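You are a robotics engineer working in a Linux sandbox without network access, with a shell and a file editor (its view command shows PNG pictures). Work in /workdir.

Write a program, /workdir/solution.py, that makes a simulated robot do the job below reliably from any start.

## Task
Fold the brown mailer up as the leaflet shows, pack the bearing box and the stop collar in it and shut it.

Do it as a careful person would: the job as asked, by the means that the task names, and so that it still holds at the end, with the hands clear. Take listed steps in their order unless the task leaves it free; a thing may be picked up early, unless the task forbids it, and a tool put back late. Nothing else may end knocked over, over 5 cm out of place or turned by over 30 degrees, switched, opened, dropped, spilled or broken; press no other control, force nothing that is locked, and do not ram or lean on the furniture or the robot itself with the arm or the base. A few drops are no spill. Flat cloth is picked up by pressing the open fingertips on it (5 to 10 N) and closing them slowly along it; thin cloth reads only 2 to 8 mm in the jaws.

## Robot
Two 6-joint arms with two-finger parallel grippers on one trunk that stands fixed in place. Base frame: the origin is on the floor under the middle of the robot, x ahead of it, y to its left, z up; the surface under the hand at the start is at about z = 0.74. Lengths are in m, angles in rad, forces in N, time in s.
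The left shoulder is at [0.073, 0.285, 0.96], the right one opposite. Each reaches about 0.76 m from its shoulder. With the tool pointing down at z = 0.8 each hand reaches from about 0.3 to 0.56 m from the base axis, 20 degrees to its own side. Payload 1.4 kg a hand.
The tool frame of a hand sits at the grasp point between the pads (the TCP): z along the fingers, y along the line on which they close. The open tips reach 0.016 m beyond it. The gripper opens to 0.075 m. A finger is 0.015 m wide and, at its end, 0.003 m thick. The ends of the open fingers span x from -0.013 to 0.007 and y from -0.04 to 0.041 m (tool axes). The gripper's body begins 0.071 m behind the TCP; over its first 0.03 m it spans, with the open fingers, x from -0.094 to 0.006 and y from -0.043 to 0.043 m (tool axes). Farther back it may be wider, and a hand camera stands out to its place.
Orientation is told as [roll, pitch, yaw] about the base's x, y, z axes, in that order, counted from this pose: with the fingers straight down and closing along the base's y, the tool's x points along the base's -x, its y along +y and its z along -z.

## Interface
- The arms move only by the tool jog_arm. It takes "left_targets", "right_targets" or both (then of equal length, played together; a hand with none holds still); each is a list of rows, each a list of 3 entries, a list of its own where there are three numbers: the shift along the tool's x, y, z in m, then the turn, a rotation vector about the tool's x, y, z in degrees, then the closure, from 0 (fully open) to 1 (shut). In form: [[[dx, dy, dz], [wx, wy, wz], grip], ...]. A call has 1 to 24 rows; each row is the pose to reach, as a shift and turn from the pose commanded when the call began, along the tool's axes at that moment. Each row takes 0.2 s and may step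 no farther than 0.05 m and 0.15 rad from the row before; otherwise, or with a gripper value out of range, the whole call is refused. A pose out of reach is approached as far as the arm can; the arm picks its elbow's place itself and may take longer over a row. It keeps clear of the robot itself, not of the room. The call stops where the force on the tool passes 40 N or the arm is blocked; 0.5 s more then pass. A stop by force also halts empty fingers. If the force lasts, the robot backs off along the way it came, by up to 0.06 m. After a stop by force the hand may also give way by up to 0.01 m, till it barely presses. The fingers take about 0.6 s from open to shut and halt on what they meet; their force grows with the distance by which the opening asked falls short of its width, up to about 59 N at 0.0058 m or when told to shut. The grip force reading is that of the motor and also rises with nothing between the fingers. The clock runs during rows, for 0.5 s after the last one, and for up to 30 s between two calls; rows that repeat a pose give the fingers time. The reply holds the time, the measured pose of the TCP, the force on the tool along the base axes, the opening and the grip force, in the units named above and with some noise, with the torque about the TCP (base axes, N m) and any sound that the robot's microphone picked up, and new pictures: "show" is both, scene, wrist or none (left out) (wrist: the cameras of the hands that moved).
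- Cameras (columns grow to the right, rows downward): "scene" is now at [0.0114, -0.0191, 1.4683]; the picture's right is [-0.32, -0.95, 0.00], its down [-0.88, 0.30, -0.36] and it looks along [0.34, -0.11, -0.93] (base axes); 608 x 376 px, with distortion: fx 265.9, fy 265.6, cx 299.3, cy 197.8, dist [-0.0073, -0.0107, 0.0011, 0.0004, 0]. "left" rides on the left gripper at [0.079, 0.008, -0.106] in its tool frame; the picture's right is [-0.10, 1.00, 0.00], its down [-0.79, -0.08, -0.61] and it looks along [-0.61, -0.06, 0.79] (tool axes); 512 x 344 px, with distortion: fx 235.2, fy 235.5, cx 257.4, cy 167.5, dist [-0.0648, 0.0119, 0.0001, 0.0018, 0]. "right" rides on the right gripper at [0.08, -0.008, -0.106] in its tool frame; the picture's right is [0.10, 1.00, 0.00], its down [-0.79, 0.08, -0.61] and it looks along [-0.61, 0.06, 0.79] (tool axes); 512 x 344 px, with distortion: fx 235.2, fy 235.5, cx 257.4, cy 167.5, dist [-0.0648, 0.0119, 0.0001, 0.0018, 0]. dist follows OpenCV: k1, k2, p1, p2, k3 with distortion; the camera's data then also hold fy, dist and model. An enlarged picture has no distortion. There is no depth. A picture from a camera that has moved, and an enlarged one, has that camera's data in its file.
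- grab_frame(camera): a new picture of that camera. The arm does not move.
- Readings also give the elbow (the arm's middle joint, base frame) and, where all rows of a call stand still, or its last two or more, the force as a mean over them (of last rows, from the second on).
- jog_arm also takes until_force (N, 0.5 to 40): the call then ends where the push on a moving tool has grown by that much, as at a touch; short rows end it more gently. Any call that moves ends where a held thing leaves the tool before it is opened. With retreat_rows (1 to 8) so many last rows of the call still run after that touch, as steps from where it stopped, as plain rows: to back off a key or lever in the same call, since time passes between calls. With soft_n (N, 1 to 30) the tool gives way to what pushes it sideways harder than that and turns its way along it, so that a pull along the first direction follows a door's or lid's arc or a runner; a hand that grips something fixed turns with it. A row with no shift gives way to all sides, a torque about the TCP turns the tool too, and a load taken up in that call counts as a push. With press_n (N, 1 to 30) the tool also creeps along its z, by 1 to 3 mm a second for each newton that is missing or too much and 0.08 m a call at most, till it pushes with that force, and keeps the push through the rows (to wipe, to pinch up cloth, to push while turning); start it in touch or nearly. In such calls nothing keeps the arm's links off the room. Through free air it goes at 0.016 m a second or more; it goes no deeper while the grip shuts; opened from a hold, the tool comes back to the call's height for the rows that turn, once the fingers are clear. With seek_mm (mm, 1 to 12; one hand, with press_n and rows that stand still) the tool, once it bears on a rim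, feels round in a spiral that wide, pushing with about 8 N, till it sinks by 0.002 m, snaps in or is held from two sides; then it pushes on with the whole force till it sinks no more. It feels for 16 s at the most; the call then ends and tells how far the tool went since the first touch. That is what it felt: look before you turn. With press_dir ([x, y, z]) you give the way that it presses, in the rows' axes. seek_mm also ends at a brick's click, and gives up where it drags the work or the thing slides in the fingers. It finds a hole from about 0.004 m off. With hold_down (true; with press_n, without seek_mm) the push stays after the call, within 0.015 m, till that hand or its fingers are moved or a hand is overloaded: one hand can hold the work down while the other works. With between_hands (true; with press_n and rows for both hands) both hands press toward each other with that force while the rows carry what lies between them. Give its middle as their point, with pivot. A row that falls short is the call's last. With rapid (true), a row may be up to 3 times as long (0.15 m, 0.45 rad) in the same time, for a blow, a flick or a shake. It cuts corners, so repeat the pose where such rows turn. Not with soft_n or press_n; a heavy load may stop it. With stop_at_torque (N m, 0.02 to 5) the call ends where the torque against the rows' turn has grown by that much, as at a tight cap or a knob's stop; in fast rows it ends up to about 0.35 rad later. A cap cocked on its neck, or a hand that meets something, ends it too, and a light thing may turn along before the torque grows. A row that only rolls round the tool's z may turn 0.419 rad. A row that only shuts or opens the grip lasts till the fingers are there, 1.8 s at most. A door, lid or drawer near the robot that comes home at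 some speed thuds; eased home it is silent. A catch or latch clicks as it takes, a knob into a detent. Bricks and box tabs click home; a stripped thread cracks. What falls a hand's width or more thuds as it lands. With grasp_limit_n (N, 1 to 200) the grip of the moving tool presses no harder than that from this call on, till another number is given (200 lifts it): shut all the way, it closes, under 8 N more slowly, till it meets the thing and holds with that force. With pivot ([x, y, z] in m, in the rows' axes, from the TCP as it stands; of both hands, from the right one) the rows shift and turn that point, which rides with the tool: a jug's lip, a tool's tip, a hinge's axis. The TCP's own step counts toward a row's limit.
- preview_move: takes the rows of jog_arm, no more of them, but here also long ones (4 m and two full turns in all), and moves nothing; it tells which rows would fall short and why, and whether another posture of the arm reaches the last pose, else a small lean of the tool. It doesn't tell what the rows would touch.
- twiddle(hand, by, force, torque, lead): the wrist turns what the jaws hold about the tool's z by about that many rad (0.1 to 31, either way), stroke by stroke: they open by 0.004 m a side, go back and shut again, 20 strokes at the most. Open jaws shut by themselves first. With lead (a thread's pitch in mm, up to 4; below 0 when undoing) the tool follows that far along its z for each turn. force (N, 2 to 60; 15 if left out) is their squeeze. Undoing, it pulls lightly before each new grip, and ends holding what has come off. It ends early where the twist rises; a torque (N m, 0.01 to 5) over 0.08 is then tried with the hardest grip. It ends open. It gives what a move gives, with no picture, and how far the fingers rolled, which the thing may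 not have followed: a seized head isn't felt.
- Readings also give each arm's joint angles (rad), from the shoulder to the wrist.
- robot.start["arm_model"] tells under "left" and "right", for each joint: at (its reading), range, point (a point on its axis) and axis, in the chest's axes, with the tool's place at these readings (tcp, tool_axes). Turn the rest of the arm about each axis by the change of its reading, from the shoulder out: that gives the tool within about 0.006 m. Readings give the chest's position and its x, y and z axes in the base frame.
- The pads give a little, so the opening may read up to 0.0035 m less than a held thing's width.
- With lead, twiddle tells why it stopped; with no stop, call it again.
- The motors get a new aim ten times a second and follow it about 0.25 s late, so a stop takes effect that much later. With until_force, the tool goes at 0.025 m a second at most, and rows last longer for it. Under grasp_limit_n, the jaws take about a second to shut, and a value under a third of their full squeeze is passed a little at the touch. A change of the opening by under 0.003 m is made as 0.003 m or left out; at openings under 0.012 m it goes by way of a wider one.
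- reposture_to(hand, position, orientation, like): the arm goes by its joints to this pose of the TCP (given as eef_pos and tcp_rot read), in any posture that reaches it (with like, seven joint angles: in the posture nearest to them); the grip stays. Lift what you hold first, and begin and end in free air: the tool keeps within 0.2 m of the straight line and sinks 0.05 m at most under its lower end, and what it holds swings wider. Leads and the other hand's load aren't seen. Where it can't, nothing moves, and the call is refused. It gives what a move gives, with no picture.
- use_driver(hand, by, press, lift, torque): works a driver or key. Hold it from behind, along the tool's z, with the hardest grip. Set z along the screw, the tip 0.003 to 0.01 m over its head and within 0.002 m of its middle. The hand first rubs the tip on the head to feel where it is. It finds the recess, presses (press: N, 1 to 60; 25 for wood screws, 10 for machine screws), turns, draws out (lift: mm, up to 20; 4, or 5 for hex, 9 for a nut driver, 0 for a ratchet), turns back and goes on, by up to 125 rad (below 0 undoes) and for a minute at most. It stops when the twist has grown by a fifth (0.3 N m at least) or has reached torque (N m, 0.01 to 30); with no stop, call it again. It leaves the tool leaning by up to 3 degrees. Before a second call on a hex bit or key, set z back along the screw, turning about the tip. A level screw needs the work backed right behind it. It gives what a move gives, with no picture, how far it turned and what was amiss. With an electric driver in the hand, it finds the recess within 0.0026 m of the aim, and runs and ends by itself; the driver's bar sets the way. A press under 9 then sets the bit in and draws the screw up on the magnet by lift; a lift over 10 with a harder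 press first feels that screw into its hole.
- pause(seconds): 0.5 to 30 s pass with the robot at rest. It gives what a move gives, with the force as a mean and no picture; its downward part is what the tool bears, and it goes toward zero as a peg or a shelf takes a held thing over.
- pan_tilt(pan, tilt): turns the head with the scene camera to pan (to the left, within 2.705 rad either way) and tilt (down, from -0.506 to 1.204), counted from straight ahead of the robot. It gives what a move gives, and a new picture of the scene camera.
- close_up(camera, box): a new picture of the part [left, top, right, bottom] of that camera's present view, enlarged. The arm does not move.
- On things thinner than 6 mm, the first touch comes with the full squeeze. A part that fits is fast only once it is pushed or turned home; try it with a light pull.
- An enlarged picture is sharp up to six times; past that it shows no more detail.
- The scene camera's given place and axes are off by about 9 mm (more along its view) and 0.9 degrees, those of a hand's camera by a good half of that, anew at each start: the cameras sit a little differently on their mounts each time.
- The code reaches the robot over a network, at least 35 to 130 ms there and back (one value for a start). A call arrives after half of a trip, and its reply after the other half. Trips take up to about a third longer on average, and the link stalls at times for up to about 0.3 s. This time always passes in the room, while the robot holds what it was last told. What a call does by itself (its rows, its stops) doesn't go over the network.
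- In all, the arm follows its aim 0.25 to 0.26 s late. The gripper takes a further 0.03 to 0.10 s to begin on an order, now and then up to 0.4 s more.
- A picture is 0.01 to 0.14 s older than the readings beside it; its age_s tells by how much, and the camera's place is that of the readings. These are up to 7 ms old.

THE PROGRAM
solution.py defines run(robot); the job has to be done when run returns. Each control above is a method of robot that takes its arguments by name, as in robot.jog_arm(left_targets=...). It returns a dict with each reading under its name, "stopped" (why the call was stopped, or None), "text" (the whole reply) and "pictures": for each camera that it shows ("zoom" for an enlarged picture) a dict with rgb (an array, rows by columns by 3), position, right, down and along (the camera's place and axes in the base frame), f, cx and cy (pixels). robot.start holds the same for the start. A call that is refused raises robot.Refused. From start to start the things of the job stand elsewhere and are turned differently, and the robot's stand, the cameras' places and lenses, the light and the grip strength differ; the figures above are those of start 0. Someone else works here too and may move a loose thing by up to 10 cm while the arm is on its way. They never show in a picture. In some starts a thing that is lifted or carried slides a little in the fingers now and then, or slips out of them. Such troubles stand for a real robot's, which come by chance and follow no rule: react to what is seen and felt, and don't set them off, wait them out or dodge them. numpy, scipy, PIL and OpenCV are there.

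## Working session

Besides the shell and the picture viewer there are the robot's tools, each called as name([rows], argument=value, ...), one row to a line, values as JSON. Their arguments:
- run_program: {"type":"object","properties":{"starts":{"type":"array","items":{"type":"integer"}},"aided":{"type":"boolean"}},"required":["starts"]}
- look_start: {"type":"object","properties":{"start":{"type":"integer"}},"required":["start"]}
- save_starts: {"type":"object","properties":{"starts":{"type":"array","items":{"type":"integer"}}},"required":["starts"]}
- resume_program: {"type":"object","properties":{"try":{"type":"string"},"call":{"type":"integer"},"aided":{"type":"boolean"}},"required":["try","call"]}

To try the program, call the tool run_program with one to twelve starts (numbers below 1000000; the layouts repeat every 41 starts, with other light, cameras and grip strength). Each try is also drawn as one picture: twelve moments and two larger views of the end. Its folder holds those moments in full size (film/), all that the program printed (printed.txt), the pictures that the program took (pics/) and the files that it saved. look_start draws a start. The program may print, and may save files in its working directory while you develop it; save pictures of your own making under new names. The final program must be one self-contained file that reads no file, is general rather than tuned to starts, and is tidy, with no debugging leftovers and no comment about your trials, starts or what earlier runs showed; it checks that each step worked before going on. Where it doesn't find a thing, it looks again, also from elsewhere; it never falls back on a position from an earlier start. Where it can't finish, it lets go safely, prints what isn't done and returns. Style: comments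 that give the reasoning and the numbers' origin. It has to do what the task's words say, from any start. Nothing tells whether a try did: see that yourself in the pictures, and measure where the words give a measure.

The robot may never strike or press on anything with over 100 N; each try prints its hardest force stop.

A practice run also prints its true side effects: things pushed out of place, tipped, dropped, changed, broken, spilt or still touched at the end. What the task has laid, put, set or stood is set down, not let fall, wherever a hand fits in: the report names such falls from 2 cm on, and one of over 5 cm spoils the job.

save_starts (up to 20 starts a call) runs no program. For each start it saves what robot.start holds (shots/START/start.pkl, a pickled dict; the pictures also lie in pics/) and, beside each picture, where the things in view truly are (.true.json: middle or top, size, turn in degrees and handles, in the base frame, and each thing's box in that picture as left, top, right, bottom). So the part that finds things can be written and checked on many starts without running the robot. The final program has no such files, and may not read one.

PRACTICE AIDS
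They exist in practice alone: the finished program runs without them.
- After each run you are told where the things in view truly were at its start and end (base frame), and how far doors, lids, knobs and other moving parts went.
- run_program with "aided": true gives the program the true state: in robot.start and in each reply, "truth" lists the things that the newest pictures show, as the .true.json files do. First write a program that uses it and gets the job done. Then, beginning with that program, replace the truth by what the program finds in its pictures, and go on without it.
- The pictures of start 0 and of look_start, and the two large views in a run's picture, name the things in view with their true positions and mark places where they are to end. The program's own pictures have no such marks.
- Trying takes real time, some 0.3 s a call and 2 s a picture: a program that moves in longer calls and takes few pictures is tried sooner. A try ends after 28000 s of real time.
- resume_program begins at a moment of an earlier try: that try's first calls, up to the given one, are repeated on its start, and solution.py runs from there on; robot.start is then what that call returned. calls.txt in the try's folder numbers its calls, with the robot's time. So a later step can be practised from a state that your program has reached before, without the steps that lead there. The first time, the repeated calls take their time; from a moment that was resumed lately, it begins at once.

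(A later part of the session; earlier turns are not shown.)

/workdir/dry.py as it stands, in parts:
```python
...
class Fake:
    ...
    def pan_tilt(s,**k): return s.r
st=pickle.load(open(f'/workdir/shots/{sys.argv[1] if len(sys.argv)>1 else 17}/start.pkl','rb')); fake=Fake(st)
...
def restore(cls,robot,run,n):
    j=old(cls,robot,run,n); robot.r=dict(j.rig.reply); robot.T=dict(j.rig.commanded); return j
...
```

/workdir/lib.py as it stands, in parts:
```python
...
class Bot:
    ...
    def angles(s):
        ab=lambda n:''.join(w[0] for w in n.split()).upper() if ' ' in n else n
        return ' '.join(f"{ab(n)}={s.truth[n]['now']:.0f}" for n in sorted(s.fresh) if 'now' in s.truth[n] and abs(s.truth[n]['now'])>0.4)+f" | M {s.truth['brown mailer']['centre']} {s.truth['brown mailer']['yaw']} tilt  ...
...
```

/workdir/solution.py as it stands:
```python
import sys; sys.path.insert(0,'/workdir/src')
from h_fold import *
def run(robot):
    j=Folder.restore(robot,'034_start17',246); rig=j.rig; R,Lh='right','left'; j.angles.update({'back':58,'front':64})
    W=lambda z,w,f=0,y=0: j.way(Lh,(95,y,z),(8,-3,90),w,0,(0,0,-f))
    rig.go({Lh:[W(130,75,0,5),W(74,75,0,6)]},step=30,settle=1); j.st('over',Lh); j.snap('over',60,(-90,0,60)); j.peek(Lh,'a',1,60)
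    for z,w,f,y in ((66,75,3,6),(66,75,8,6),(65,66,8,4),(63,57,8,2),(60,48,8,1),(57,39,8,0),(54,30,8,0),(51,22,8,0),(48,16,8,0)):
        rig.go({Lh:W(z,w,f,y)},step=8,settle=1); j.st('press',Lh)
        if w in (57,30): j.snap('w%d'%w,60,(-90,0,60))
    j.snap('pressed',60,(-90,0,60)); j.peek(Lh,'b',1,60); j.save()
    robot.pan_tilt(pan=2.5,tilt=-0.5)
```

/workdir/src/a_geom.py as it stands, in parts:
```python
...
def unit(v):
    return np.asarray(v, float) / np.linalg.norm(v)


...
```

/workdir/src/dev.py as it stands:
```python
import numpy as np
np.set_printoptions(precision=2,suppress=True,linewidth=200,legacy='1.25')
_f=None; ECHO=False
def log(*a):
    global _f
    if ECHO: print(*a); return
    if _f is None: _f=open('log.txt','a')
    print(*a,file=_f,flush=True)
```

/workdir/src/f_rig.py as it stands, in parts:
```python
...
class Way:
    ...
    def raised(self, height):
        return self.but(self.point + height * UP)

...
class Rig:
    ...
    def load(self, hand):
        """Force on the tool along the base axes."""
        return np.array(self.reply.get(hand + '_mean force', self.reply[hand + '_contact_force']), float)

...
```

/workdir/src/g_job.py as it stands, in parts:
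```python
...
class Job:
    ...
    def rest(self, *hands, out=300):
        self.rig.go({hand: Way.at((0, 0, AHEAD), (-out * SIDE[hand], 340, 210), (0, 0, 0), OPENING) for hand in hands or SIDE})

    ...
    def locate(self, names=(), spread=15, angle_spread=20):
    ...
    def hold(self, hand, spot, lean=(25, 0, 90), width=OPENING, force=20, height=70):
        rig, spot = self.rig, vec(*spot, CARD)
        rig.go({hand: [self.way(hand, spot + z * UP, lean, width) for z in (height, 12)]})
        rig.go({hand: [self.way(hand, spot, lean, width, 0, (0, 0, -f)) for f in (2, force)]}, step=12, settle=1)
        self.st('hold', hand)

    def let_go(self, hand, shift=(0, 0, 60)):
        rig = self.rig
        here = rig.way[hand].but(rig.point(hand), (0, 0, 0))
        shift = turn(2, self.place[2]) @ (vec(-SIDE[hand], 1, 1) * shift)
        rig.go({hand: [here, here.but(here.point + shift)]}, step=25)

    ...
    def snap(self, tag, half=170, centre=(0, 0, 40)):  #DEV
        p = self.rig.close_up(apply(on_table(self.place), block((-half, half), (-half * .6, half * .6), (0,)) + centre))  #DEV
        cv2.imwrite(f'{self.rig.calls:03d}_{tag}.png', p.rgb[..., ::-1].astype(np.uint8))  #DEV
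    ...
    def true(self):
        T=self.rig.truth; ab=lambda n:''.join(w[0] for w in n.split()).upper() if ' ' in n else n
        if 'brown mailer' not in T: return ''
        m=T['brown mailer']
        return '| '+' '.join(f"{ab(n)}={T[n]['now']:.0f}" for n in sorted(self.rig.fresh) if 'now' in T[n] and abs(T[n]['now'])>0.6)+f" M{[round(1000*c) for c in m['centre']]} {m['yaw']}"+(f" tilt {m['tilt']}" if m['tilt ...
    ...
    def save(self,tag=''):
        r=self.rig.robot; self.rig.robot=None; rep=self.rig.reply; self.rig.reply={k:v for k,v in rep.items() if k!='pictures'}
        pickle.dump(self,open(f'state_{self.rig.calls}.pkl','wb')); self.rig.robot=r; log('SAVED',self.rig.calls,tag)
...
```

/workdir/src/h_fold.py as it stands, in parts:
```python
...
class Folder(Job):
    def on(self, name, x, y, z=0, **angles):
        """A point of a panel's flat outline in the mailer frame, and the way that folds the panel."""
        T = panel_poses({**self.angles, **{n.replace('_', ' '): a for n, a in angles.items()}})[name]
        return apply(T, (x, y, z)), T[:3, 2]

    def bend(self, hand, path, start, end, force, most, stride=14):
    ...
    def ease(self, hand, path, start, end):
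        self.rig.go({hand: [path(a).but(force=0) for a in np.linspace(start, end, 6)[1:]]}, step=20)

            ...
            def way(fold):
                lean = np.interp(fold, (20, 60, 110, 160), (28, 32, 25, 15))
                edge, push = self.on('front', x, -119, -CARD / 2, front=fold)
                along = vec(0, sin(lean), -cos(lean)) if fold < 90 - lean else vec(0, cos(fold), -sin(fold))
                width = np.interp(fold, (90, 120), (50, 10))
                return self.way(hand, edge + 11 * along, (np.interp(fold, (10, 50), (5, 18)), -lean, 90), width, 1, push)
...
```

```bash
cd /workdir && cat src/b_arm.py chk.py p2.py dry.py rr vv; ls runs | tail -5; ls runs/038_start17 runs/038_start17/film
```

```text
from a_geom import *  #DEV


# ---------------------------------------------------------------- the arms

# Link lengths and joint ranges are those of robot.start["arm_model"].
JOINT_AXES = (2, 1, 1, 1, 0, 2)
LINKS = np.array([(20, 0, 0), (0, 0, 264), (-60, 0, 245), (0, 0, 74), (0, 0, 0), (44, 0, 166.3)])
JOINT_LOW = vec(-148, -88, 2, -88, -88, -118)
JOINT_HIGH = vec(148, 118, 175, 88, 88, 118)
TOOL_DOWN = np.diag([-1.0, 1.0, -1.0])     # roll, pitch and yaw count from here
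OPENING = 75.0
TIP = 16.0                                 # the fingertips lie this far beyond the TCP

# Give of the joints in rad per N m, measured by pressing on the bench: the motors'
# springs, which the readings show, and the gears behind them, which they do not.
MOTOR_GIVE = 1 / vec(80, 80, 80, 10, 10, 10)
GEAR_GIVE = vec(0.0005, 0.0005, 0.002, 0.01, 0.015, 0.02)

# What is calibrated for an arm, with its usual value and spread: six joint zeros,
# shift and tilt of the shoulder, shift and tilt of the hand camera on its mount.
ARM_USUAL = np.r_[np.zeros(6), 0, 0, -4, 0, -1.1, 0, np.zeros(6)]
ARM_SPREAD = vec(1.2, 1.2, 1.7, 2.3, 1.7, 1.5, 9, 4, 5, 0.3, 0.6, 0.3, 4, 4, 4, 0.4, 0.4, 0.4)


class Arm:
    """Kinematics of one arm, and the link between its readings and its true pose."""

    def __init__(self, name):
        self.name = name
        self.shoulder = vec(60, 300 * SIDE[name], 960)
        self.errors = ARM_USUAL.copy()

    def joints(self, reply):
        """The six real joints out of the seven that are read, the same way round on both arms."""
        j, s = np.degrees(reply[self.name + '_joint angles']), -SIDE[self.name]
        return vec(s * j[0], j[1], j[3], j[4], s * (j[5] - 90), s * j[6])

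    def chain(self, q):
        """Tool pose, and a point on each joint's axis with that axis."""
        p, R, points, axes = self.shoulder, np.eye(3), [], []
        for axis, joint, link in zip(JOINT_AXES, q, LINKS):
            points.append(p)
            axes.append(R[:, axis])
            R = R @ turn(axis, joint)
            p = p + R @ link
        return pose(R, p), np.array(points), np.array(axes)

    def solve(self, T):
        """Joint angles for tool poses (one or many), and the degrees left to the nearest limit."""
        R = T[..., :3, :3]
        x, y, z = np.moveaxis(T[..., :3, 3] - R @ LINKS[5] - self.shoulder, -1, 0)
        swing = angle(y, x)
        c, s = cos(swing)[..., None], sin(swing)[..., None]
        ahead, aside = c * R[..., 0, :] + s * R[..., 1, :], c * R[..., 1, :] - s * R[..., 0, :]
        pitch = angle(ahead[..., 2], R[..., 2, 2]) % 360
        out = np.hypot(x, y) - LINKS[0, 0] - LINKS[3, 2] * sin(pitch)
        up = z - LINKS[3, 2] * cos(pitch)
        a, b = LINKS[1, 2], np.linalg.norm(LINKS[2])
        stretch = (out ** 2 + up ** 2 - a ** 2 - b ** 2) / (2 * a * b)
        bend = np.degrees(np.arccos(np.clip(stretch, -1, 1)))
        lean = angle(out, up) - angle(b * sin(bend), a + b * cos(bend))
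        elbow = bend + angle(-LINKS[2, 0], LINKS[2, 2])
        q = np.stack([swing, lean, elbow, wrap(pitch - lean - elbow),
                      np.degrees(np.arcsin(np.clip(-aside[..., 2], -1, 1))), angle(aside[..., 0], aside[..., 1])], -1)
        straight = bend - 15 - 100 * np.maximum(abs(stretch) - 1, 0)    # a straight elbow is a limit too
        return q, np.minimum(np.minimum(q - JOINT_LOW, JOINT_HIGH - q).min(-1), straight)

    def mounting(self, errors):
        return pose(p=self.shoulder) @ nudge(errors[6:12]) @ pose(p=-self.shoulder)

    def torques(self, q, point, force):
        _, points, axes = self.chain(q)
        return np.cross(axes, point - points) @ force / 1000

    def true_pose(self, q, errors=None, load=None):
        """Where the tool truly is at the readings q, with the force load on its tip."""
        errors = self.errors if errors is None else errors
        if load is not None:
            q = q + np.degrees(GEAR_GIVE * self.torques(q, apply(self.chain(q)[0], TIP * UP), load))
        return self.mounting(errors) @ self.chain(q + errors[:6])[0]

    def margin(self, T):
        q, left = self.solve(inverse(self.mounting(self.errors)) @ T)
        q = q - self.errors[:6]
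        return np.minimum(left, np.minimum(q - JOINT_LOW, JOINT_HIGH - q).min(-1))

    def aim(self, T, point=None, force=None):
        """The pose to command so that the tool truly stands at T and pushes with force at point."""
        q = self.solve(inverse(self.mounting(self.errors)) @ T)[0]
        if force is not None:
            q = q + np.degrees((MOTOR_GIVE + GEAR_GIVE) * self.torques(q, point, force))
        return self.chain(q - self.errors[:6])[0]

    def solids(self, q, width):
        """Hand and links as convex point sets in the base frame, a little oversize."""
        T, points, _ = self.chain(q + self.errors[:6])
        parts = [apply(T, part) for part in hand_solids(width)]
        for a, b, r in ((1, 2, 55), (2, 3, 50), (3, 4, 42)):
            cube = block((-r, r), (-r, r), (-r, r))
            parts.append(np.vstack([points[a] + cube, points[b] + cube]))
        return [apply(self.mounting(self.errors), part) for part in parts]


def hand_solids(width):
    """Fingers, rail, body and camera in tool axes, measured in pictures of the hand."""
    parts = []
    for s in (1, -1):
        # sections of a finger: height, its back edge and its thickness; the front edge is straight
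        cuts = [block((back, 6), (s * width / 2, s * (width / 2 + thick)), (z,))
                for z, back, thick in ((16, -6, 2.5), (0, -21, 5.5), (-14, -32, 7.5), (-50, -62, 26), (-64, -94, 26))]
        parts += [np.vstack(pair) for pair in zip(cuts, cuts[1:])]
    return parts + [block((-94, 6), (-46, 46), (-87, -62)), block((-74, -14), (-30, 30), (-190, -87)),
                    block((-14, 70), (-12, 12), (-133, -113)), block((62, 100), (-25, 25), (-135, -95))]


@lru_cache
def hand_points(width):
    """Corners of the hand's parts and of the wrist, and points between them, for clearance tests."""
    solids = hand_solids(width)
    parts = [solids[3], *solids[7:], block((-42, 42), (-42, 42), (-42, 42)) - LINKS[5]]
    return np.unique(np.vstack([((part[:, None] + part[None]) / 2).reshape(-1, 3) for part in parts]), axis=0)


SHELF = block((-200, 168), (-450, 450), (895, 922))     # the plate that carries the arms
"""offline: clearance of a hand (Way) from the card, table, shelf, joint limits"""
import sys; sys.path.insert(0,'/workdir/src'); sys.path.insert(0,'/workdir')
from plan import *
from h_fold import *
import pickle
def load(run,n,cls=Folder):
    j=pickle.load(open(f'/workdir/runs/{run}/state_{n}.pkl','rb')); j.__class__=cls; return j
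def ab(n): return ''.join(w[0] for w in n.split()).upper() if ' ' in n else n
def clear(j,hand,way,A,t0=12,skip=(),other=None,top=3):
    F=inverse(on_table(j.place)); H=apply(F@way.pose,handpts(int(round(way.width)))); tip=apply(F,way.point)
    t=np.linalg.norm(H-tip,axis=1); out=[]; tree=cKDTree(H[t>t0]); tt=t[t>t0]
    for n,T in panel_poses(A).items():
        if n in skip: continue
        d,i=tree.query(apply(T,FILL[n][::2]),distance_upper_bound=40); k=d.argmin()
        if np.isfinite(d[k]): out.append((d[k]-1.5,f'{ab(n)}={d[k]-1.5:.0f}@{tt[i[k]]:.0f}'))
    W=apply(way.pose,handpts(int(round(way.width))))
    sh=np.linalg.norm(np.maximum(np.maximum(SHELF.min(0)-W,W-SHELF.max(0)),0),axis=1).min()
    s=' '.join(o[1] for o in sorted(out)[:top])+f' | tab={H[t>50,2].min():.0f} ik={j.rig.arms[hand].margin(way.pose):.0f}'+(f' shelf={sh:.0f}' if sh<40 else '')
    if other is not None:
        s+=f' hands={cKDTree(apply(other.pose,handpts(int(round(other.width))))).query(W)[0].min():.0f}'
    return f'{tip.round().astype(int)} {attitude_of(F[:3,:3]@way.pose[:3,:3]).round().astype(int)} '+s
from chk import *
j=load('036_start17',274); A={'front':63,'back':58,'right wing':22,**{f'{h} {w} ear':83 for h in SIDE for w in ('front','back')}}
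print(j.place)
for w,z,th in ((75,62,60),(40,48,90)):
  for lean in (55,62,68):
    print('ears',clear(j,'left',j.way('left',(66,0,z),(lean,0,90),w),{**A,'front':th,'back':th},top=5))
#!/usr/bin/env python3
"""dry.py [start]: runs solution.py on a kinematic fake robot (no pictures) to catch errors, REACH and NEAR."""
import sys,os,pickle,runpy; sys.path.insert(0,'/workdir/src'); os.makedirs('/tmp/dry',exist_ok=True)
import dev; dev.ECHO=True
from g_job import *
import g_job,f_rig
class Fake:
    Refused=Exception
    def __init__(s,start): s.start=start; s.r=dict(start); s.arms={h:Arm(h) for h in SIDE}; s.T={h:s.arms[h].chain(s.arms[h].joints(start))[0] for h in SIDE}
    def jog_arm(s,**k):
        r=dict(s.r,stopped=None,text='',truth=[])
        for h in SIDE:
            rows=k.get(h+'_targets')
            if not rows: continue
            assert len(rows)<=24; prev=np.eye(4)
            for sh,w,g in rows:
                N=nudge(np.r_[1000*np.array(sh),w]); d=as_nudge(inverse(prev)@N); assert np.linalg.norm(d[:3])<=50 and np.linalg.norm(d[3:])<=8.59,d; prev=N
            s.T[h]=s.T[h]@N; q=s.arms[h].solve(s.T[h])[0]; k_=-SIDE[h]
            r[h+'_joint angles']=np.radians([k_*q[0],q[1],0,q[2],q[3],k_*q[4]+90,k_*q[5]]); r[h+'_grip_width']=.075*(1-g) if g<1 else getattr(s,'held',0)
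            r[h+'_contact_force']=r[h+'_mean force']=[0,0,0]
        r['t']=s.r['t']+.2*len(rows or k.get('left_targets'))+.7; s.r=r; return r
    def pause(s,**k): return s.r
    def pan_tilt(s,**k): return s.r
st=pickle.load(open(f'/workdir/shots/{sys.argv[1] if len(sys.argv)>1 else 17}/start.pkl','rb')); fake=Fake(st)
old=Job.restore.__func__
def restore(cls,robot,run,n):
    j=old(cls,robot,run,n); robot.r=dict(j.rig.reply); robot.T=dict(j.rig.commanded); return j
Job.restore=classmethod(restore)
for n in ('snap','peek','st','save','locate'): setattr(Job,n,lambda *a,**k:None)
Job.dry=True; Fake.held=0.07; Rig.point=lambda s,h:s.way[h].point
os.chdir('/tmp/dry'); runpy.run_path('/workdir/solution.py')['run'](fake); print('dry ok, t=%.0f'%fake.r['t'])
#!/bin/bash
# rr [nlines] [nruns]: log of the newest run(s)
for d in $(ls -dt /workdir/runs/*/ | head -${2:-1} | sort); do echo $d; tr -s ' ' < $d/log.txt | sed 's/\[ /[/g; s/ \]/]/g; s/\. / /g; s/\.\]/]/g' | grep -v -E "${X:-^NOTHING}" | tail -${1:-60}; done; date +%d.%H:%M
#!/bin/bash
d=$(ls -dt /workdir/runs/*/ | head -1); G=0.6 /workdir/mont.py ${1:-3} ${2:-0.7} $d/[0-9]*${3}.png
034_start17
035_start17
036_start17
037_start17
038_start17
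runs/038_start17:
248_over.png
249_a.png
254_w57.png
258_w30.png
261_pressed.png
262_b.png
calls.txt
film
film.png
log.txt
pics
printed.txt
solution.py
state_262.pkl

runs/038_start17/film:
00_418s.png
01_418s.png
02_418s.png
03_439s.png
04_439s.png
05_439s.png
06_439s.png
07_439s.png
08_439s.png
09_440s.png
10_440s.png
11_440s.png
```

```bash
cd /workdir && ./rr 30 && ./vv 3 0.7; ls start0/pics; python3 -c "
import json;print(json.dumps(json.load(open('shots/17/pics/000_scene.true.json')))[:1500])" 2>/dev/null || ls shots/17 shots/17/pics
```

```text
/workdir/runs/038_start17/
247 422s over l [-94.4 7.9 77.7] e[1 2 4] F[0.3 0.3 0] w75.0 | BW=58 FW=64 LBE=83 LFE=84 RBE=81 RFE=83 M[413, -16, 742] -92.0
250 424s press l [-94.9 6.2 66.1] e[0 0 0] F[0.8 1 2.4] w74.9 | BW=58 FW=66 LBE=83 LFE=85 RBE=81 RFE=83 M[413, -16, 741] -92.0
251 425s press l [-94.1 12.9 65] e[1 7 -1] F[-0.6 2.9 7.3] w74.7 | BW=58 FW=70 LBE=83 LFE=85 RBE=81 RFE=83 M[413, -16, 742] -92.0
252 426s press l [-96.8 9.2 62.9] e[-2 5 -2] F[0.3 1.5 6.7] w66.0 | BW=63 FW=72 LBE=79 LFE=82 RBE=81 RFE=83 M[413, -16, 741] -92.0
253 428s press l [-97 8.2 62] e[-2 6 -1] F[-0.9 2.1 8.3] w56.8 | BW=68 FW=73 LBE=78 LFE=81 RBE=81 RFE=83 M[413, -16, 741] -92.0
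255 430s press l [-99.1 6.4 60] e[-4 5 -0] F[-1 0.7 8.6] w47.6 | BW=73 FW=76 LBE=77 LFE=80 lid=-1 RBE=81 RFE=83 M[413, -16, 741] -92.0
256 432s press l [-99.2 4 57.2] e[-4 4 0] F[-0.5 0.4 6] w38.2 | BW=78 FW=78 LBE=76 LFE=79 lid=-1 RBE=81 RFE=83 M[413, -16, 741] -92.0
257 434s press l [-99.1 3.5 55.2] e[-4 3 1] F[-1.5 0.4 7.1] w29.4 | BW=81 FW=80 LBE=76 LFE=79 lid=-1 RBE=81 RFE=83 M[413, -17, 741] -92.0
259 435s press l [-97.6 -3.7 48.5] e[-3 -4 -2] F[-0.2 -0.6 6] w21.6 | BW=89 FW=74 LBE=77 LFE=79 lid=-7 RBE=81 RFE=83 TF=-2 M[413, -17, 741] -92.0
260 436s press l [-99.5 -6.7 44.4] e[-5 -7 -4] F[-0.8 -1.7 6.3] w16.3 | BW=92 FW=73 LBE=77 LFE=79 lid=-10 RBE=81 RFE=83 TF=-3 M[413, -17, 742] -92.0
SAVED 262 
28.04:15
000_left.json
000_left.png
000_right.json
000_right.png
000_scene.json
000_scene.png
{"time_s": 0.0, "things": [{"name": "brown mailer", "centre": [0.416, -0.052, 0.741], "size": [0.186, 0.113, 0.003], "yaw": -105.0, "tilt": 0, "foot_top_z": [0.74, 0.743], "box": [256, 163, 327, 205]}, {"name": "bearing box", "centre": [0.534, 0.222, 0.749], "size": [0.054, 0.054, 0.018], "yaw": 45.0, "tilt": 0, "foot_top_z": [0.74, 0.758], "box": [177, 148, 205, 173]}, {"name": "brown mailer inside", "top": [0.42, -0.053, 0.743], "size": [0.142, 0.086], "yaw": -105.0}, {"name": "stop collar", "centre": [0.528, -0.239, 0.748], "size": [0.044, 0.044, 0.017], "yaw": 26.0, "tilt": 0, "foot_top_z": [0.74, 0.757], "box": [341, 132, 357, 147]}, {"name": "brown mailer right inner wall", "centre": [0.367, -0.24, 0.742], "handles": [[0.362, -0.262, 0.742]], "moves": "turns", "axis": [-0.97, 0.25, 0.0], "pivot": [0.375, -0.21, 0.742], "now": -0.0, "shut_open": [90.0, 0.0], "box": [351, 170, 375, 207]}, {"name": "brown mailer right wall top", "centre": [0.376, -0.207, 0.742], "moves": "turns",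 "axis": [-0.97, 0.25, 0.0], "pivot": [0.377, -0.203, 0.742], "now": -0.0, "shut_open": [90.0, 0.0], "box": [349, 170, 352, 206]}, {"name": "brown mailer right outer wall", "centre": [0.385, -0.173, 0.742], "moves": "turns", "axis": [-0.97, 0.25, 0.0], "pivot": [0.393, -0.142, 0.741], "now": 0.0, "shut_open": [90.0, 0.0], "box": [325, 168, 350, 207]}, {"name": "brown mailer right front ear", "centre": [0.303, -0.141, 0.742], "handles": [[0.302, -0.161, 0.742]], "moves": "turns", "axis": [-0.97, 0.2
```

View /workdir/v/m.png

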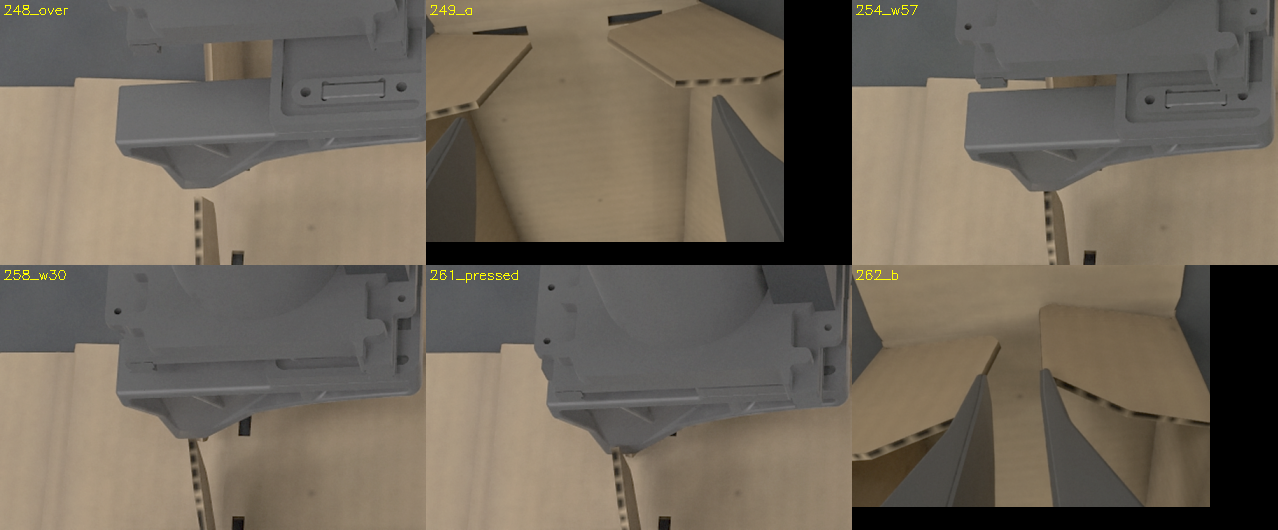

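```bash
cd /workdir && tr -s ' ' < runs/025_start17/log.txt | cut -c1-170 | tail -22; echo; tr -s ' ' < runs/033_start17/log.txt | cut -c1-170 | tail -22; echo; tr -s ' ' < runs/031_start17/log.txt | cut -c1-190 | tail -14; python3 - <<E
import json
for t in json.load(open('shots/17/pics/000_scene.true.json'))['things']:
    print(t['name'],t.get('shut_open'),t.get('handles'))
E
```

```text
102 159s hold l [-44.2 63.5 2.8] e[-4. -4. -0.] F[-1.3 -2.5 24. ] w74.5 | FW=11 M[401, -2, 742] -93.0
NEAR 103 {'shelf right': 5}
103 163s under r [ 55.5 -117.6 4.6] e[ 0. -2. 2.] F[ 0.6 -1.7 0.4] w49.1 | FW=11 M[401, -2, 742] -93.0
104 164s th 20 r [ 55.2 -115.1 10.1] e[ 0. -5. -1.] F[ 0.3 -3.3 -0.5] w49.3 | FW=16 M[401, -2, 742] -93.0
105 166s th 35 r [ 52.6 -109.4 22.6] e[-2. -7. -3.] F[-1.6 -3. -1.6] w49.3 | FW=27 M[401, -2, 742] -93.0
106 167s th 50 r [ 55.7 -104.9 30.7] e[ 1. -13. -7.] F[ 0.2 -5.1 -2.3] w49.4 | FW=36 M[402, -3, 742] -93.0 tilt 1
107 168s th 70 r [ 54.5 -88.3 42.8] e[ -1. -13. -6.] F[-0.6 -4.3 0.7] w49.4 | FW=54 M[402, -3, 742] -93.0
108 169s th 90 r [ 55.2 -72.1 44.3] e[ 0. -14. -8.] F[-1.1 -3.7 -0.3] w49.3 | FW=70 M[402, -3, 742] -93.0
NEAR 110 {'hands': 13}
110 170s th 110 r [ 57.4 -51. 46.7] e[ 2. -10. -3.] F[ 0.7 -4.4 0.4] w49.3 | FW=98 M[402, -3, 742] -93.0
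NEAR 111 {'hands': 4}
111 172s th 130 r [ 56.8 -31.9 41. ] e[ 2. -7. -0.] F[ 0.7 -3.3 2.2] w49.1 | FW=122 M[402, -3, 742] -93.0
NEAR 112 {'hands': -1}
112 173s th 145 r [ 55.8 -22. 35.2] e[ 1. -6. 3.] F[ 0.5 -3.6 4.7] w49.1 | FW=136 LFE=-2 RFE=-2 M[402, -3, 741] -93.0
NEAR 113 {'hands': -7}
113 174s th 160 r [ 60.4 -27.4 34.2] e[ 5. -18. 14.] F[ 6.8 -9.4 13.1] w48.8 | FW=135 LFE=-2 RFE=-2 M[402, -3, 741] -93.0
NEAR 115 {'hands': -7}
115 175s th 170 r [ 61.6 -28.3 33.8] e[ 7. -21. 22.] F[ 8.4 -12.3 19.1] w48.8 | FW=135 LFE=-2 RFE=-2 M[402, -3, 741] -93.0
NEAR 116 {'hands': -1}
116 178s free r [ 57.8 -85.2 86.6] e[ 3. -0. -3.] F[ 0.6 0. -0.7] w49.1 | FW=75 LFE=-1 RFE=-1 M[402, -3, 742] -93.0
locate [406.7 -2.3 -92. 65.3] moved [ 1.1 -1.2 0.7] 292 0.94 | FW=75 LFE=-1 RFE=-1 M[402, -3, 742] -93.0
SAVED 120 

164 293s hold l [-57.2 -6.4 0.1] e[-2. -4. -3.] F[ 1.1 -0.6 27.9] w54.7 | BW=64 FW=10 LBE=-1 RBE=-1 M[412, -15, 741] -93.0
165 297s under r [ 58.6 -117.8 3.8] e[ 4. -2. 1.] F[ 2.2 -0.8 0.8] w49.0 | BW=64 FW=10 LBE=-1 M[412, -15, 741] -93.0
166 298s bend 20 f3.0 r [ 54.3 -114.5 12.9] e[-1. -5. -1.] F[-0.8 -3. -1. ] w49.3 | BW=64 FW=19 LBE=-1 M[412, -15, 741] -93.0
167 299s bend 29 f3.4 r [ 53.8 -109.9 22.8] e[-1. -6. -3.] F[-0.8 -2.6 -3.3] w49.3 | BW=64 FW=29 LBE=-1 M[412, -15, 741] -93.0
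168 300s bend 39 f4.2 r [ 53.8 -103.7 32.2] e[-1. -6. -1.] F[-0.6 -3.8 -2.8] w49.4 | BW=64 FW=40 LBE=-1 M[412, -15, 741] -93.0
169 302s bend 59 f4.9 r [ 53.5 -85.1 46. ] e[-2. 4. 5.] F[ 0.2 -3.2 -0.8] w49.3 | BW=64 FW=60 LBE=-1 M[412, -15, 741] -92.0
170 302s bend 73 f4.0 r [ 53.6 -73.6 51.3] e[-1. -1. 1.] F[-0.2 -2.7 -2.4] w49.3 | BW=64 FW=73 LBE=-1 RBE=-1 M[412, -15, 741] -92.0
171 304s bend 82 f4.0 r [ 54.4 -64.9 53.2] e[-1. 0. 1.] F[ 0.4 -2.9 -1.8] w49.3 | BW=64 FW=83 LBE=-1 RBE=-1 M[412, -15, 741] -92.0
175 313s hold l [-165.9 -5.2 3. ] e[ 2. -5. -0.] F[ 0.6 -1.3 30.4] w74.7 | FW=40 LBE=-1 RBE=-1 M[412, -16, 742] -92.0
177 316s bend 45 f1.0 r [-36.6 -95.1 34.7] e[-2. 2. 0.] F[ 0. 0. -1.1] w49.0 | BW=64 FW=45 LBE=-1 RBE=-1 M[412, -16, 742] -92.0
178 317s bend 55 f0.8 r [-37.9 -88.2 42.4] e[-3. -4. -2.] F[-1.9 -1.3 -1.6] w49.1 | BW=64 FW=55 LBE=-1 LIW=1 LOW=-2 LWT=1 RBE=-1 M[412, -16, 743] -92.0
179 318s bend 62 f1.4 r [-36.8 -81.7 45.6] e[-2. -5. -3.] F[-1.2 -2.1 -1.5] w49.1 | BW=64 FW=62 LBE=-1 LIW=1 LOW=-1 RBE=-1 M[412, -16, 742] -92.0
180 319s bend 73 f2.3 r [-35.8 -73.2 50. ] e[-1. -3. -1.] F[ 1.1 -2.7 -1. ] w49.1 | BW=64 FW=72 LBE=-1 LIW=1 LOW=-2 LWT=1 RBE=-1 M[412, -16, 743] -92.0
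181 320s bend 81 f2.7 r [-36. -65.6 51.4] e[-1. -5. -1.] F[-0.2 -3.2 -0.2] w49.3 | BW=64 FW=80 LBE=-1 LIW=1 LOW=-2 RBE=-1 M[412, -16, 742] -92.0
182 321s bend 91 f3.4 r [-35.7 -56.7 52.7] e[-1. -3. -0.] F[ 0.3 -3.7 -0.4] w43.6 | BW=64 FW=90 LBE=-1 LIW=1 LOW=-2 RBE=-1 M[412, -16, 742] -92.0
183 322s bend 100 f3.9 r [-35.3 -49. 50.3] e[-0. -4. -1.] F[ 0.8 -5.2 0. ] w29.9 | BW=64 FW=101 LBE=-1 RBE=-1 ROW=1 M[413, -16, 742] -92.0
184 323s bend 114 f4.4 r [-35.1 -36.8 49.4] e[-0. 0. 0.] F[ 0.2 -3.9 0.9] w18.2 | BW=64 FW=113 LBE=-1 RBE=-1 M[413, -16, 742] -92.0
185 324s bend 127 f4.4 r [-34.4 -25.8 44.1] e[1. 0. 1.] F[ 1. -4.2 1.1] w10.5 | BW=64 FW=127 LBE=-1 RBE=-1 M[413, -16, 742] -92.0
186 325s bend 136 f4.5 r [-34.4 -19.6 38.6] e[ 1. -2. 4.] F[ 0.8 -4.5 3.1] w10.7 | BW=64 FW=136 LBE=-1 LFE=-1 RBE=-1 RFE=-2 M[413, -16, 742] -92.0
187 326s bend 138 f5.1 r [-35.4 -16.9 39.2] e[-0. -0. 5.] F[-0. -4.4 4.3] w10.7 | BW=64 FW=138 LBE=-1 LFE=-3 RBE=-1 RFE=-3 M[413, -16, 742] -92.0
locate [417.6 -15.4 -91.8 64.6 66.3] moved [ 0.9 -1.2 0.2] 287 0.94 | LBE=-1 LFE=-1 RBE=-1 RFE=-1 RLW=22 M[413, -17, 742] -92.0
SAVED 193 

129 225s back r [ 70.3 166.8 80.7] e[2. 4. 4.] F[1.2 0.7 1.2] w0.0 | BW=44 lid=3 RLW=27 M[340, -54, 741] -94.0
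132 232s hold l [-201.3 -2.4 4. ] e[-1. -2. 1.] F[ 1.1 -0.8 23.8] w64.9 | BW=39 lid=2 RLW=24 M[329, -45, 742] -96.0
133 233s th 50 r [ 66.7 134.8 103.1] e[-1. -5. 2.] F[-0.1 0.8 -0.5] w0.0 | BW=49 LOW=1 LWT=1 lid=2 RLW=25 M[329, -45, 746] -96.0 tilt 2
134 234s th 65 r [ 66.9 107.9 119.6] e[-1. -3. 0.] F[ 0.6 1.2 -1.1] w0.0 | BW=62 LIW=1 LOW=1 LWT=1 lid=3 RLW=22 M[329, -45, 747] -96.0 tilt 2
135 236s th 80 r [ 67.9 77.3 128.3] e[-0. -1. -1.] F[0.4 1.5 0.3] w0.0 | BW=76 lid=5 RLW=22 M[329, -45, 746] -96.0 tilt 2
136 237s th 95 r [ 69.4 44.1 129.9] e[ 1. -0. -1.] F[0. 1.8 0. ] w0.0 | BW=90 lid=5 RLW=22 M[329, -45, 742] -96.0
137 238s th 110 r [ 69.9 9.3 122. ] e[ 2. -2. -1.] F[0.6 1.3 0.2] w0.0 | BW=106 lid=5 RLW=22 M[329, -45, 742] -96.0
138 240s th 120 r [ 70.4 -11.4 112.5] e[ 2. -3. -1.] F[-0.1 1.9 0.3] w0.0 | BW=117 lid=5 RLW=22 M[329, -45, 742] -96.0
139 241s th 130 r [ 69.5 -29.8 99.1] e[ 2. -2. -1.] F[-0.6 3. 0.4] w0.0 | lid=5 RLW=22 M[329, -45, 742] -96.0
140 242s th 140 r [ 70.2 -44.3 84.4] e[ 2. -1. 0.] F[0.9 1.7 1.2] w0.0 | LBE=-1 lid=8 RBE=-1 RLW=22 M[329, -45, 742] -96.0
141 243s th 145 r [ 70.2 -50.7 76.3] e[ 2. -1. 1.] F[1.9 1.3 1.9] w0.0 | LBE=-3 lid=13 RBE=-3 RLW=22 M[329, -45, 742] -96.0
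143 246s back r [ 68.2 105.1 123.5] e[0. 1. 2.] F[-0.6 2.4 -0.8] w0.0 | BW=70 LBE=-1 lid=1 RBE=-1 RLW=22 M[329, -45, 742] -96.0
locate [333.7 -44.3 -95.4 71.9] moved [-10.7 7.9 -0.5] 189 0.9 | lid=1 RBE=-1 RLW=22 M[329, -45, 742] -96.0
SAVED 148 
brown mailer None None
bearing box None None
brown mailer inside None None
stop collar None None
brown mailer right inner wall [90.0, 0.0] [[0.362, -0.262, 0.742]]
brown mailer right wall top [90.0, 0.0] None
brown mailer right outer wall [90.0, 0.0] None
brown mailer right front ear [90.0, 0.0] [[0.302, -0.161, 0.742]]
brown mailer left inner wall [90.0, 0.0] [[0.471, 0.159, 0.742]]
```

```bash
cd /workdir
cat > solution.py <<'E'
import sys; sys.path.insert(0,'/workdir/src')
from h_fold import *
def run(robot):
    j=Folder.restore(robot,'033_start17',193); rig=j.rig; R,Lh='right','left'; j.angles.update({'back':64,'front':73})
    def path(fold,x=-35):
        lean = np.interp(fold, (20, 60, 110, 160), (28, 32, 25, 15))
        edge, push = j.on('front', x, -119, -CARD / 2, front=fold)
        along = vec(0, sin(lean), -cos(lean)) if fold < 90 - lean else vec(0, cos(fold), -sin(fold))
        width = np.interp(fold, (90, 120), (50, 10))
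        return j.way(R, edge + 11 * along, (np.interp(fold, (10, 50), (5, 18)), -lean, 90), width, 1, push)
    j.hold(Lh, (168, 0), (40, 0, 90), OPENING, 30, height=110)
    p=path(45).but(force=0)
    rig.go({R:[p.raised(90),p]})
    r=j.bend(R,path,70,138,3,8)
    for f in (7,10,14,19,25,32):
        w=path(r+3); rig.go({R:w.but(force=f*unit(w.force-0.5*UP))},step=8,settle=2); j.st('f%d'%f,R)
        if f in (7,19,32): j.snap('f%d'%f,60,(90,-50,10))
    j.ease(R,path,r,62); j.let_go(R); j.let_go(Lh); j.rest(); j.locate(); j.save()
    robot.pan_tilt(pan=2.5,tilt=-0.5)
E
./dry.py | tail -8
```

```text
dry ok, t=372
```

resume_program(try="033_start17", call=193, aided=true)

```text
start 17: the program ran to its end; ended at 376 s after 23 calls; force stops 0; side effects: none; picture: runs/039_start17/film.png
truly, at the start (base frame, m): brown mailer middle [0.416, -0.052, 0.741], turned -105.0 degrees; bearing box middle [0.534, 0.222, 0.749], turned 45.0 degrees; brown mailer inside top [0.42, -0.053, 0.743], turned -105.0 degrees; stop collar middle [0.528, -0.239, 0.748], turned 26.0 degrees; brown mailer right inner wall middle [0.367, -0.24, 0.742], turned to -0.0 degrees (shut 90.0, open 0.0); brown mailer right wall top middle [0.376, -0.207, 0.742], turned to -0.0 degrees (shut 90.0, open 0.0); brown mailer right outer wall middle [0.385, -0.173, 0.742], turned to 0.0 degrees (shut 90.0, open 0.0); brown mailer right front ear middle [0.303, -0.141, 0.742], turned to 0.0 degrees (shut 90.0, open 0.0); brown mailer left inner wall middle [0.465, 0.136, 0.742], turned to 0.0 degrees (shut 90.0, open 0.0)
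truly, at the end (base frame, m): brown mailer middle [0.413, -0.017, 0.742], turned -92.0 degrees; bearing box middle [0.431, 0.495, 0.749], turned 45.0 degrees; brown mailer inside top [0.417, -0.017, 0.743], turned -92.0 degrees; stop collar middle [0.423, -0.498, 0.748], turned 27.0 degrees; brown mailer right inner wall middle [0.406, -0.211, 0.742], turned to 0.0 degrees (shut 90.0, open 0.0); brown mailer right front ear middle [0.344, -0.128, 0.771], turned to -18.9 degrees (shut 90.0, open 0.0); brown mailer left inner wall middle [0.421, 0.177, 0.741], turned to 0.4 degrees (shut 90.0, open 0.0); brown mailer right wall top middle [0.407, -0.177, 0.742], turned to 0.0 degrees (shut 90.0, open 0.0); brown mailer right lid wing middle [0.51, -0.125, 0.852], turned to 21.5 degrees (shut 90.0, open 0.0); brown mailer left front ear middle [0.353, 0.099, 0.771], turned to -18.9 degrees (shut 90.0, open 0.0); brown mailer left wall top middle [0.42, 0.142, 0.742], turned to -0.5 degrees (shut 90.0, open 0.0); brown mailer right outer wall middle [0.408, -0.142, 0.742], turned to 0.0 degrees (shut 90.0, open 0.0); brown mailer right back ear middle [0.479, -0.135, 0.768], turned to -1.0 degrees (shut 90.0, open 0.0); brown mailer left outer wall middle [0.419, 0.108, 0.742], turned to 0.0 degrees (shut 90.0, open 0.0); brown mailer left lid wing middle [0.526, 0.083, 0.848], turned to 0.0 degrees (shut 90.0, open 0.0); brown mailer left back ear middle [0.488, 0.095, 0.768], turned to -1.0 degrees (shut 90.0, open 0.0)
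truly, parts that move: brown mailer right inner wall turns from 90 (shut) to 0 (open) degrees: -0 at the start, -0 to -0 on the way, 0 at the end; brown mailer right wall top turns from 90 (shut) to 0 (open) degrees: -0 at the start, -0 to -0 on the way, 0 at the end; brown mailer right outer wall turns from 90 (shut) to 0 (open) degrees: 0 at the start, 0 to 0.3 on the way, 0 at the end; brown mailer right front ear turns from 90 (shut) to 0 (open) degrees: 0 at the start, -38.2 to 0 on the way, -18.9 at the end; brown mailer left inner wall turns from 90 (shut) to 0 (open) degrees: 0 at the start, 0 to 1.3 on the way, 0.4 at the end; brown mailer right lid wing turns from 90 (shut) to 0 (open) degrees: 21.5 at the start, 21.5 to 21.5 on the way, 21.5 at the end; brown mailer left front ear turns from 90 (shut) to 0 (open) degrees: -1.1 at the start, -38.2 to -1.1 on the way, -18.9 at the end; brown mailer left wall top turns from 90 (shut) to 0 (open) degrees: -0.4 at the start, -0.5 to 1.5 on the way, -0.5 at the end
```

```bash
cd /workdir && ./rr 30 && ./vv 3 0.7
```

```text
/workdir/runs/039_start17/
195 342s hold l [-166.7 -1.9 3.3] e[1 -2 0] F[2.3 1.4 29] w74.9 | BW=64 FW=73 LBE=-1 LFE=-1 RFE=-1 M[413, -17, 742] -92.0
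197 348s bend 94 f3.0 r [-37.5 -54.1 58] e[-2 9 5] F[-1.1 -0.7 -0.4] w50.4 | BW=64 FW=92 LBE=-1 LFE=-1 LIW=1 LWT=2 RBE=-1 RFE=-1 M[413, -16, 749] -92.0 tilt 3
198 350s bend 108 f1.6 r [-33.9 -41.7 53.7] e[1 0 3] F[-0.3 -1.3 -0.2] w26.0 | BW=64 FW=106 LBE=-1 LFE=-1 RBE=-1 RFE=-1 M[413, -17, 742] -92.0
199 352s bend 120 f1.7 r [-33 -29.9 49.9] e[2 1 4] F[0.8 -2.3 1] w10.5 | BW=64 FW=120 LBE=-1 LFE=-1 RBE=-1 RFE=-1 M[413, -17, 742] -92.0
200 353s bend 132 f1.9 r [-33.4 -20.3 44.6] e[2 1 5] F[1 -2 1.7] w10.5 | BW=64 FW=131 LBE=-1 LFE=-1 RBE=-1 RFE=-1 M[413, -17, 742] -92.0
201 354s bend 137 f2.3 r [-31.9 -16.8 40.3] e[3 0 6] F[2.2 -2.5 2.7] w10.5 | BW=64 FW=137 LBE=-1 LFE=-2 RBE=-1 RFE=-2 M[413, -17, 742] -92.0
202 356s f7 r [-33.9 -14.1 40.2] e[1 4 4] F[0.4 -2.8 5.9] w10.5 | BW=64 FW=139 LBE=-1 LFE=-5 RBE=-1 RFE=-5 M[413, -17, 741] -92.0
204 357s f10 r [-33.8 -12.8 39.2] e[1 5 3] F[0.3 -3.2 7.7] w10.5 | BW=64 FW=141 LBE=-1 LFE=-8 RBE=-1 RFE=-8 M[413, -17, 741] -92.0
205 359s f14 r [-34.4 -10.5 37.9] e[1 8 2] F[-1 -3.8 9.2] w10.5 | BW=64 FW=143 LBE=-1 LFE=-13 RBE=-1 RFE=-13 M[413, -17, 741] -92.0
206 360s f19 r [-35.3 -9 36] e[-0 9 0] F[-1 -5.9 12.8] w10.5 | BW=64 FW=146 LBE=-1 LFE=-19 RBE=-1 RFE=-19 M[413, -17, 741] -92.0
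208 362s f25 r [-34.3 -5.8 33.6] e[1 12 -2] F[-1.1 -7.4 15.9] w10.5 | BW=64 FW=149 LBE=-1 LFE=-27 RBE=-1 RFE=-27 M[413, -17, 741] -92.0
209 363s f32 r [-35.1 -4.5 30.7] e[-0 14 -5] F[-1.9 -10.3 21.3] w10.7 | BW=64 FW=152 LBE=-1 LFE=-38 RBE=-1 RFE=-38 M[413, -17, 741] -92.0
locate [418 -16 -91.8] moved [0.4 -0.6 0.1] 194 0.7 | LBE=-1 LFE=-19 RBE=-1 RFE=-19 RLW=22 M[413, -17, 742] -92.0
SAVED 215 
28.04:17
```

View /workdir/runs/038_start17/film.png

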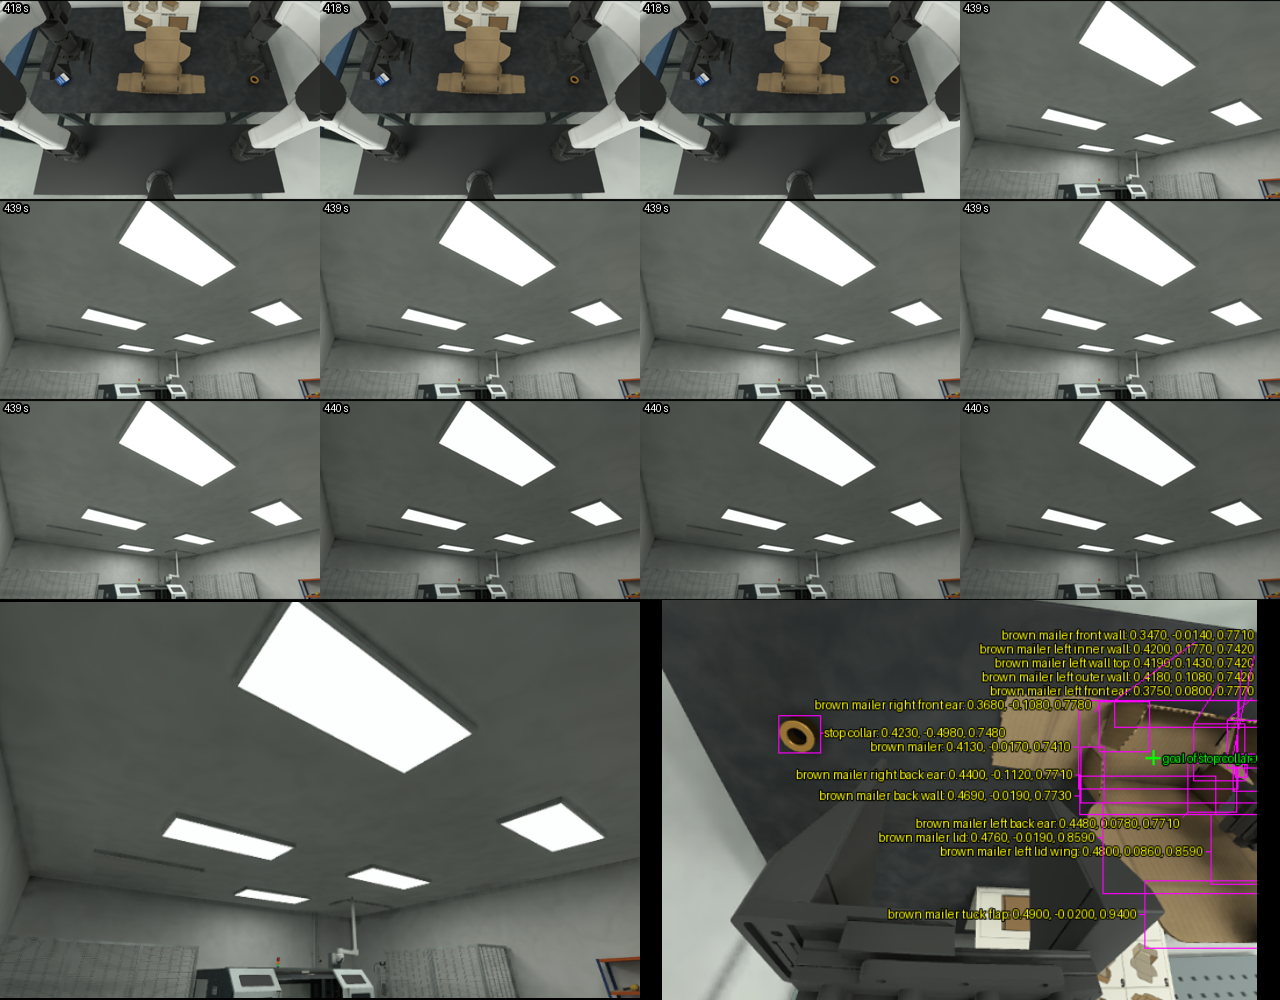

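```bash
cd /workdir && cat plan.py | head -40; python3 - <<E
from chk import *
j=load('039_start17',215); print({k:v.get('now') for k,v in j.rig.truth.items() if 'wall' in k})
E
```

```text
import sys; sys.path.insert(0,'/workdir/src')
from f_rig import *
from scipy.ndimage import distance_transform_edt
from scipy.spatial import ConvexHull,cKDTree
def surf(S,d):
    H=ConvexHull(S); out=[]
    for t in H.simplices:
        a,b,c=S[t]; n=int(max(np.linalg.norm(b-a),np.linalg.norm(c-a),np.linalg.norm(c-b))/d*1.5)+1
        out+=[a+(b-a)*i/n+(c-a)*j/n for i in range(n+1) for j in range(n+1-i)]
    out=np.array(out); _,i=np.unique(np.round(out/d),axis=0,return_index=True); return out[i]
_H={}
def handpts(w):
    if w not in _H:
        S=hand_solids(w); _H[w]=np.vstack([surf(s,d) for s,d in zip(S,[4,4,6,8]*2+[9,14,10,10])]).astype(np.float32)
    return _H[w]
def _fill(n):
    P=np.array(PANELS[n][3],np.float32); g=Grid(P.min(0),P.max(0)+1,2); m=g.fill([P]).ravel()>0
    return np.column_stack([g.points[m],np.zeros(m.sum())])
FILL={n:_fill(n) for n in PANELS}
LO=vec(-260,-200,-6); RES=3.; SH=(174,170,85)
def field(A,skip=(),extra=None):
    P=np.vstack([apply(T,FILL[n]) for n,T in panel_poses(A).items() if n not in skip]+([extra] if extra is not None else []))
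    i=np.round((P-LO)/RES).astype(int); i=i[((i>=0)&(i<SH)).all(1)]; V=np.ones(SH,bool); V[tuple(i.T)]=False
    return (distance_transform_edt(V)*RES-1.5).astype(np.float32)
def vmargin(hand,Rs,ps):
    sh=vec(60,300*SIDE[hand],960); w=ps-Rs@LINKS[5]-sh; sw=np.arctan2(w[:,1],w[:,0]); c,s=np.cos(sw)[:,None],np.sin(sw)[:,None]
    M0=c*Rs[:,0]+s*Rs[:,1]; M1=-s*Rs[:,0]+c*Rs[:,1]; M2=Rs[:,2]; pit=np.arctan2(M0[:,2],M2[:,2])%(2*np.pi)
    u=np.hypot(w[:,0],w[:,1])-20-74*np.sin(pit); v=w[:,2]-74*np.cos(pit); a,b=264,np.hypot(60,245); st=(u*u+v*v-a*a-b*b)/(2*a*b); e=np.arccos(np.clip(st,-1,1))
    q2=np.arctan2(u,v)-np.arctan2(b*np.sin(e),a+b*np.cos(e)); q3=e+np.arctan2(60,245)
    q=np.degrees(np.column_stack([sw,q2,q3,pit-q2-q3,np.arcsin(np.clip(-M1[:,2],-1,1)),np.arctan2(M1[:,0],M1[:,1])])); q[:,3]=wrap(q[:,3])
    m=np.minimum(np.minimum(q-JOINT_LOW,JOINT_HIGH-q).min(1),np.degrees(e)-15-100*np.maximum(abs(st)-1,0))
    wp=sh+np.column_stack([(u+20)*c[:,0],(u+20)*s[:,0],v])
    return m,wp,q
L=np.array([(x,y,r) for x in range(-90,91,10) for y in range(-90,91,10) if np.hypot(x,y)<=90 for r in range(-120,166,15)],float)
def mats(L): return np.array([attitude(*l) for l in L])
RL=mats(L)
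def score(hand,places,Rs,pt,A,w=0,finger=0,skip=(),other=None,ok=None,leaflet=None,detail=False,F=None,t0=10):
    pt=vec(*pt); off=vec(0,finger*w/2,TIP); H=handpts(w)-off; t=np.linalg.norm(H,axis=1); H=H[t>t0]; wt=np.clip(t[t>t0]/50,0,1)
    S=np.full(len(Rs),-50.); mm=np.full(len(Rs),99.); WP=[]
    for pl in places:
{'right inner wall': 0.0, 'right wall top': 0.0, 'right outer wall': 0.0, 'left inner wall': 0.4, 'left wall top': -0.5, 'left outer wall': 0.0, 'back wall': 63.9, 'front wall': 88.8}
```

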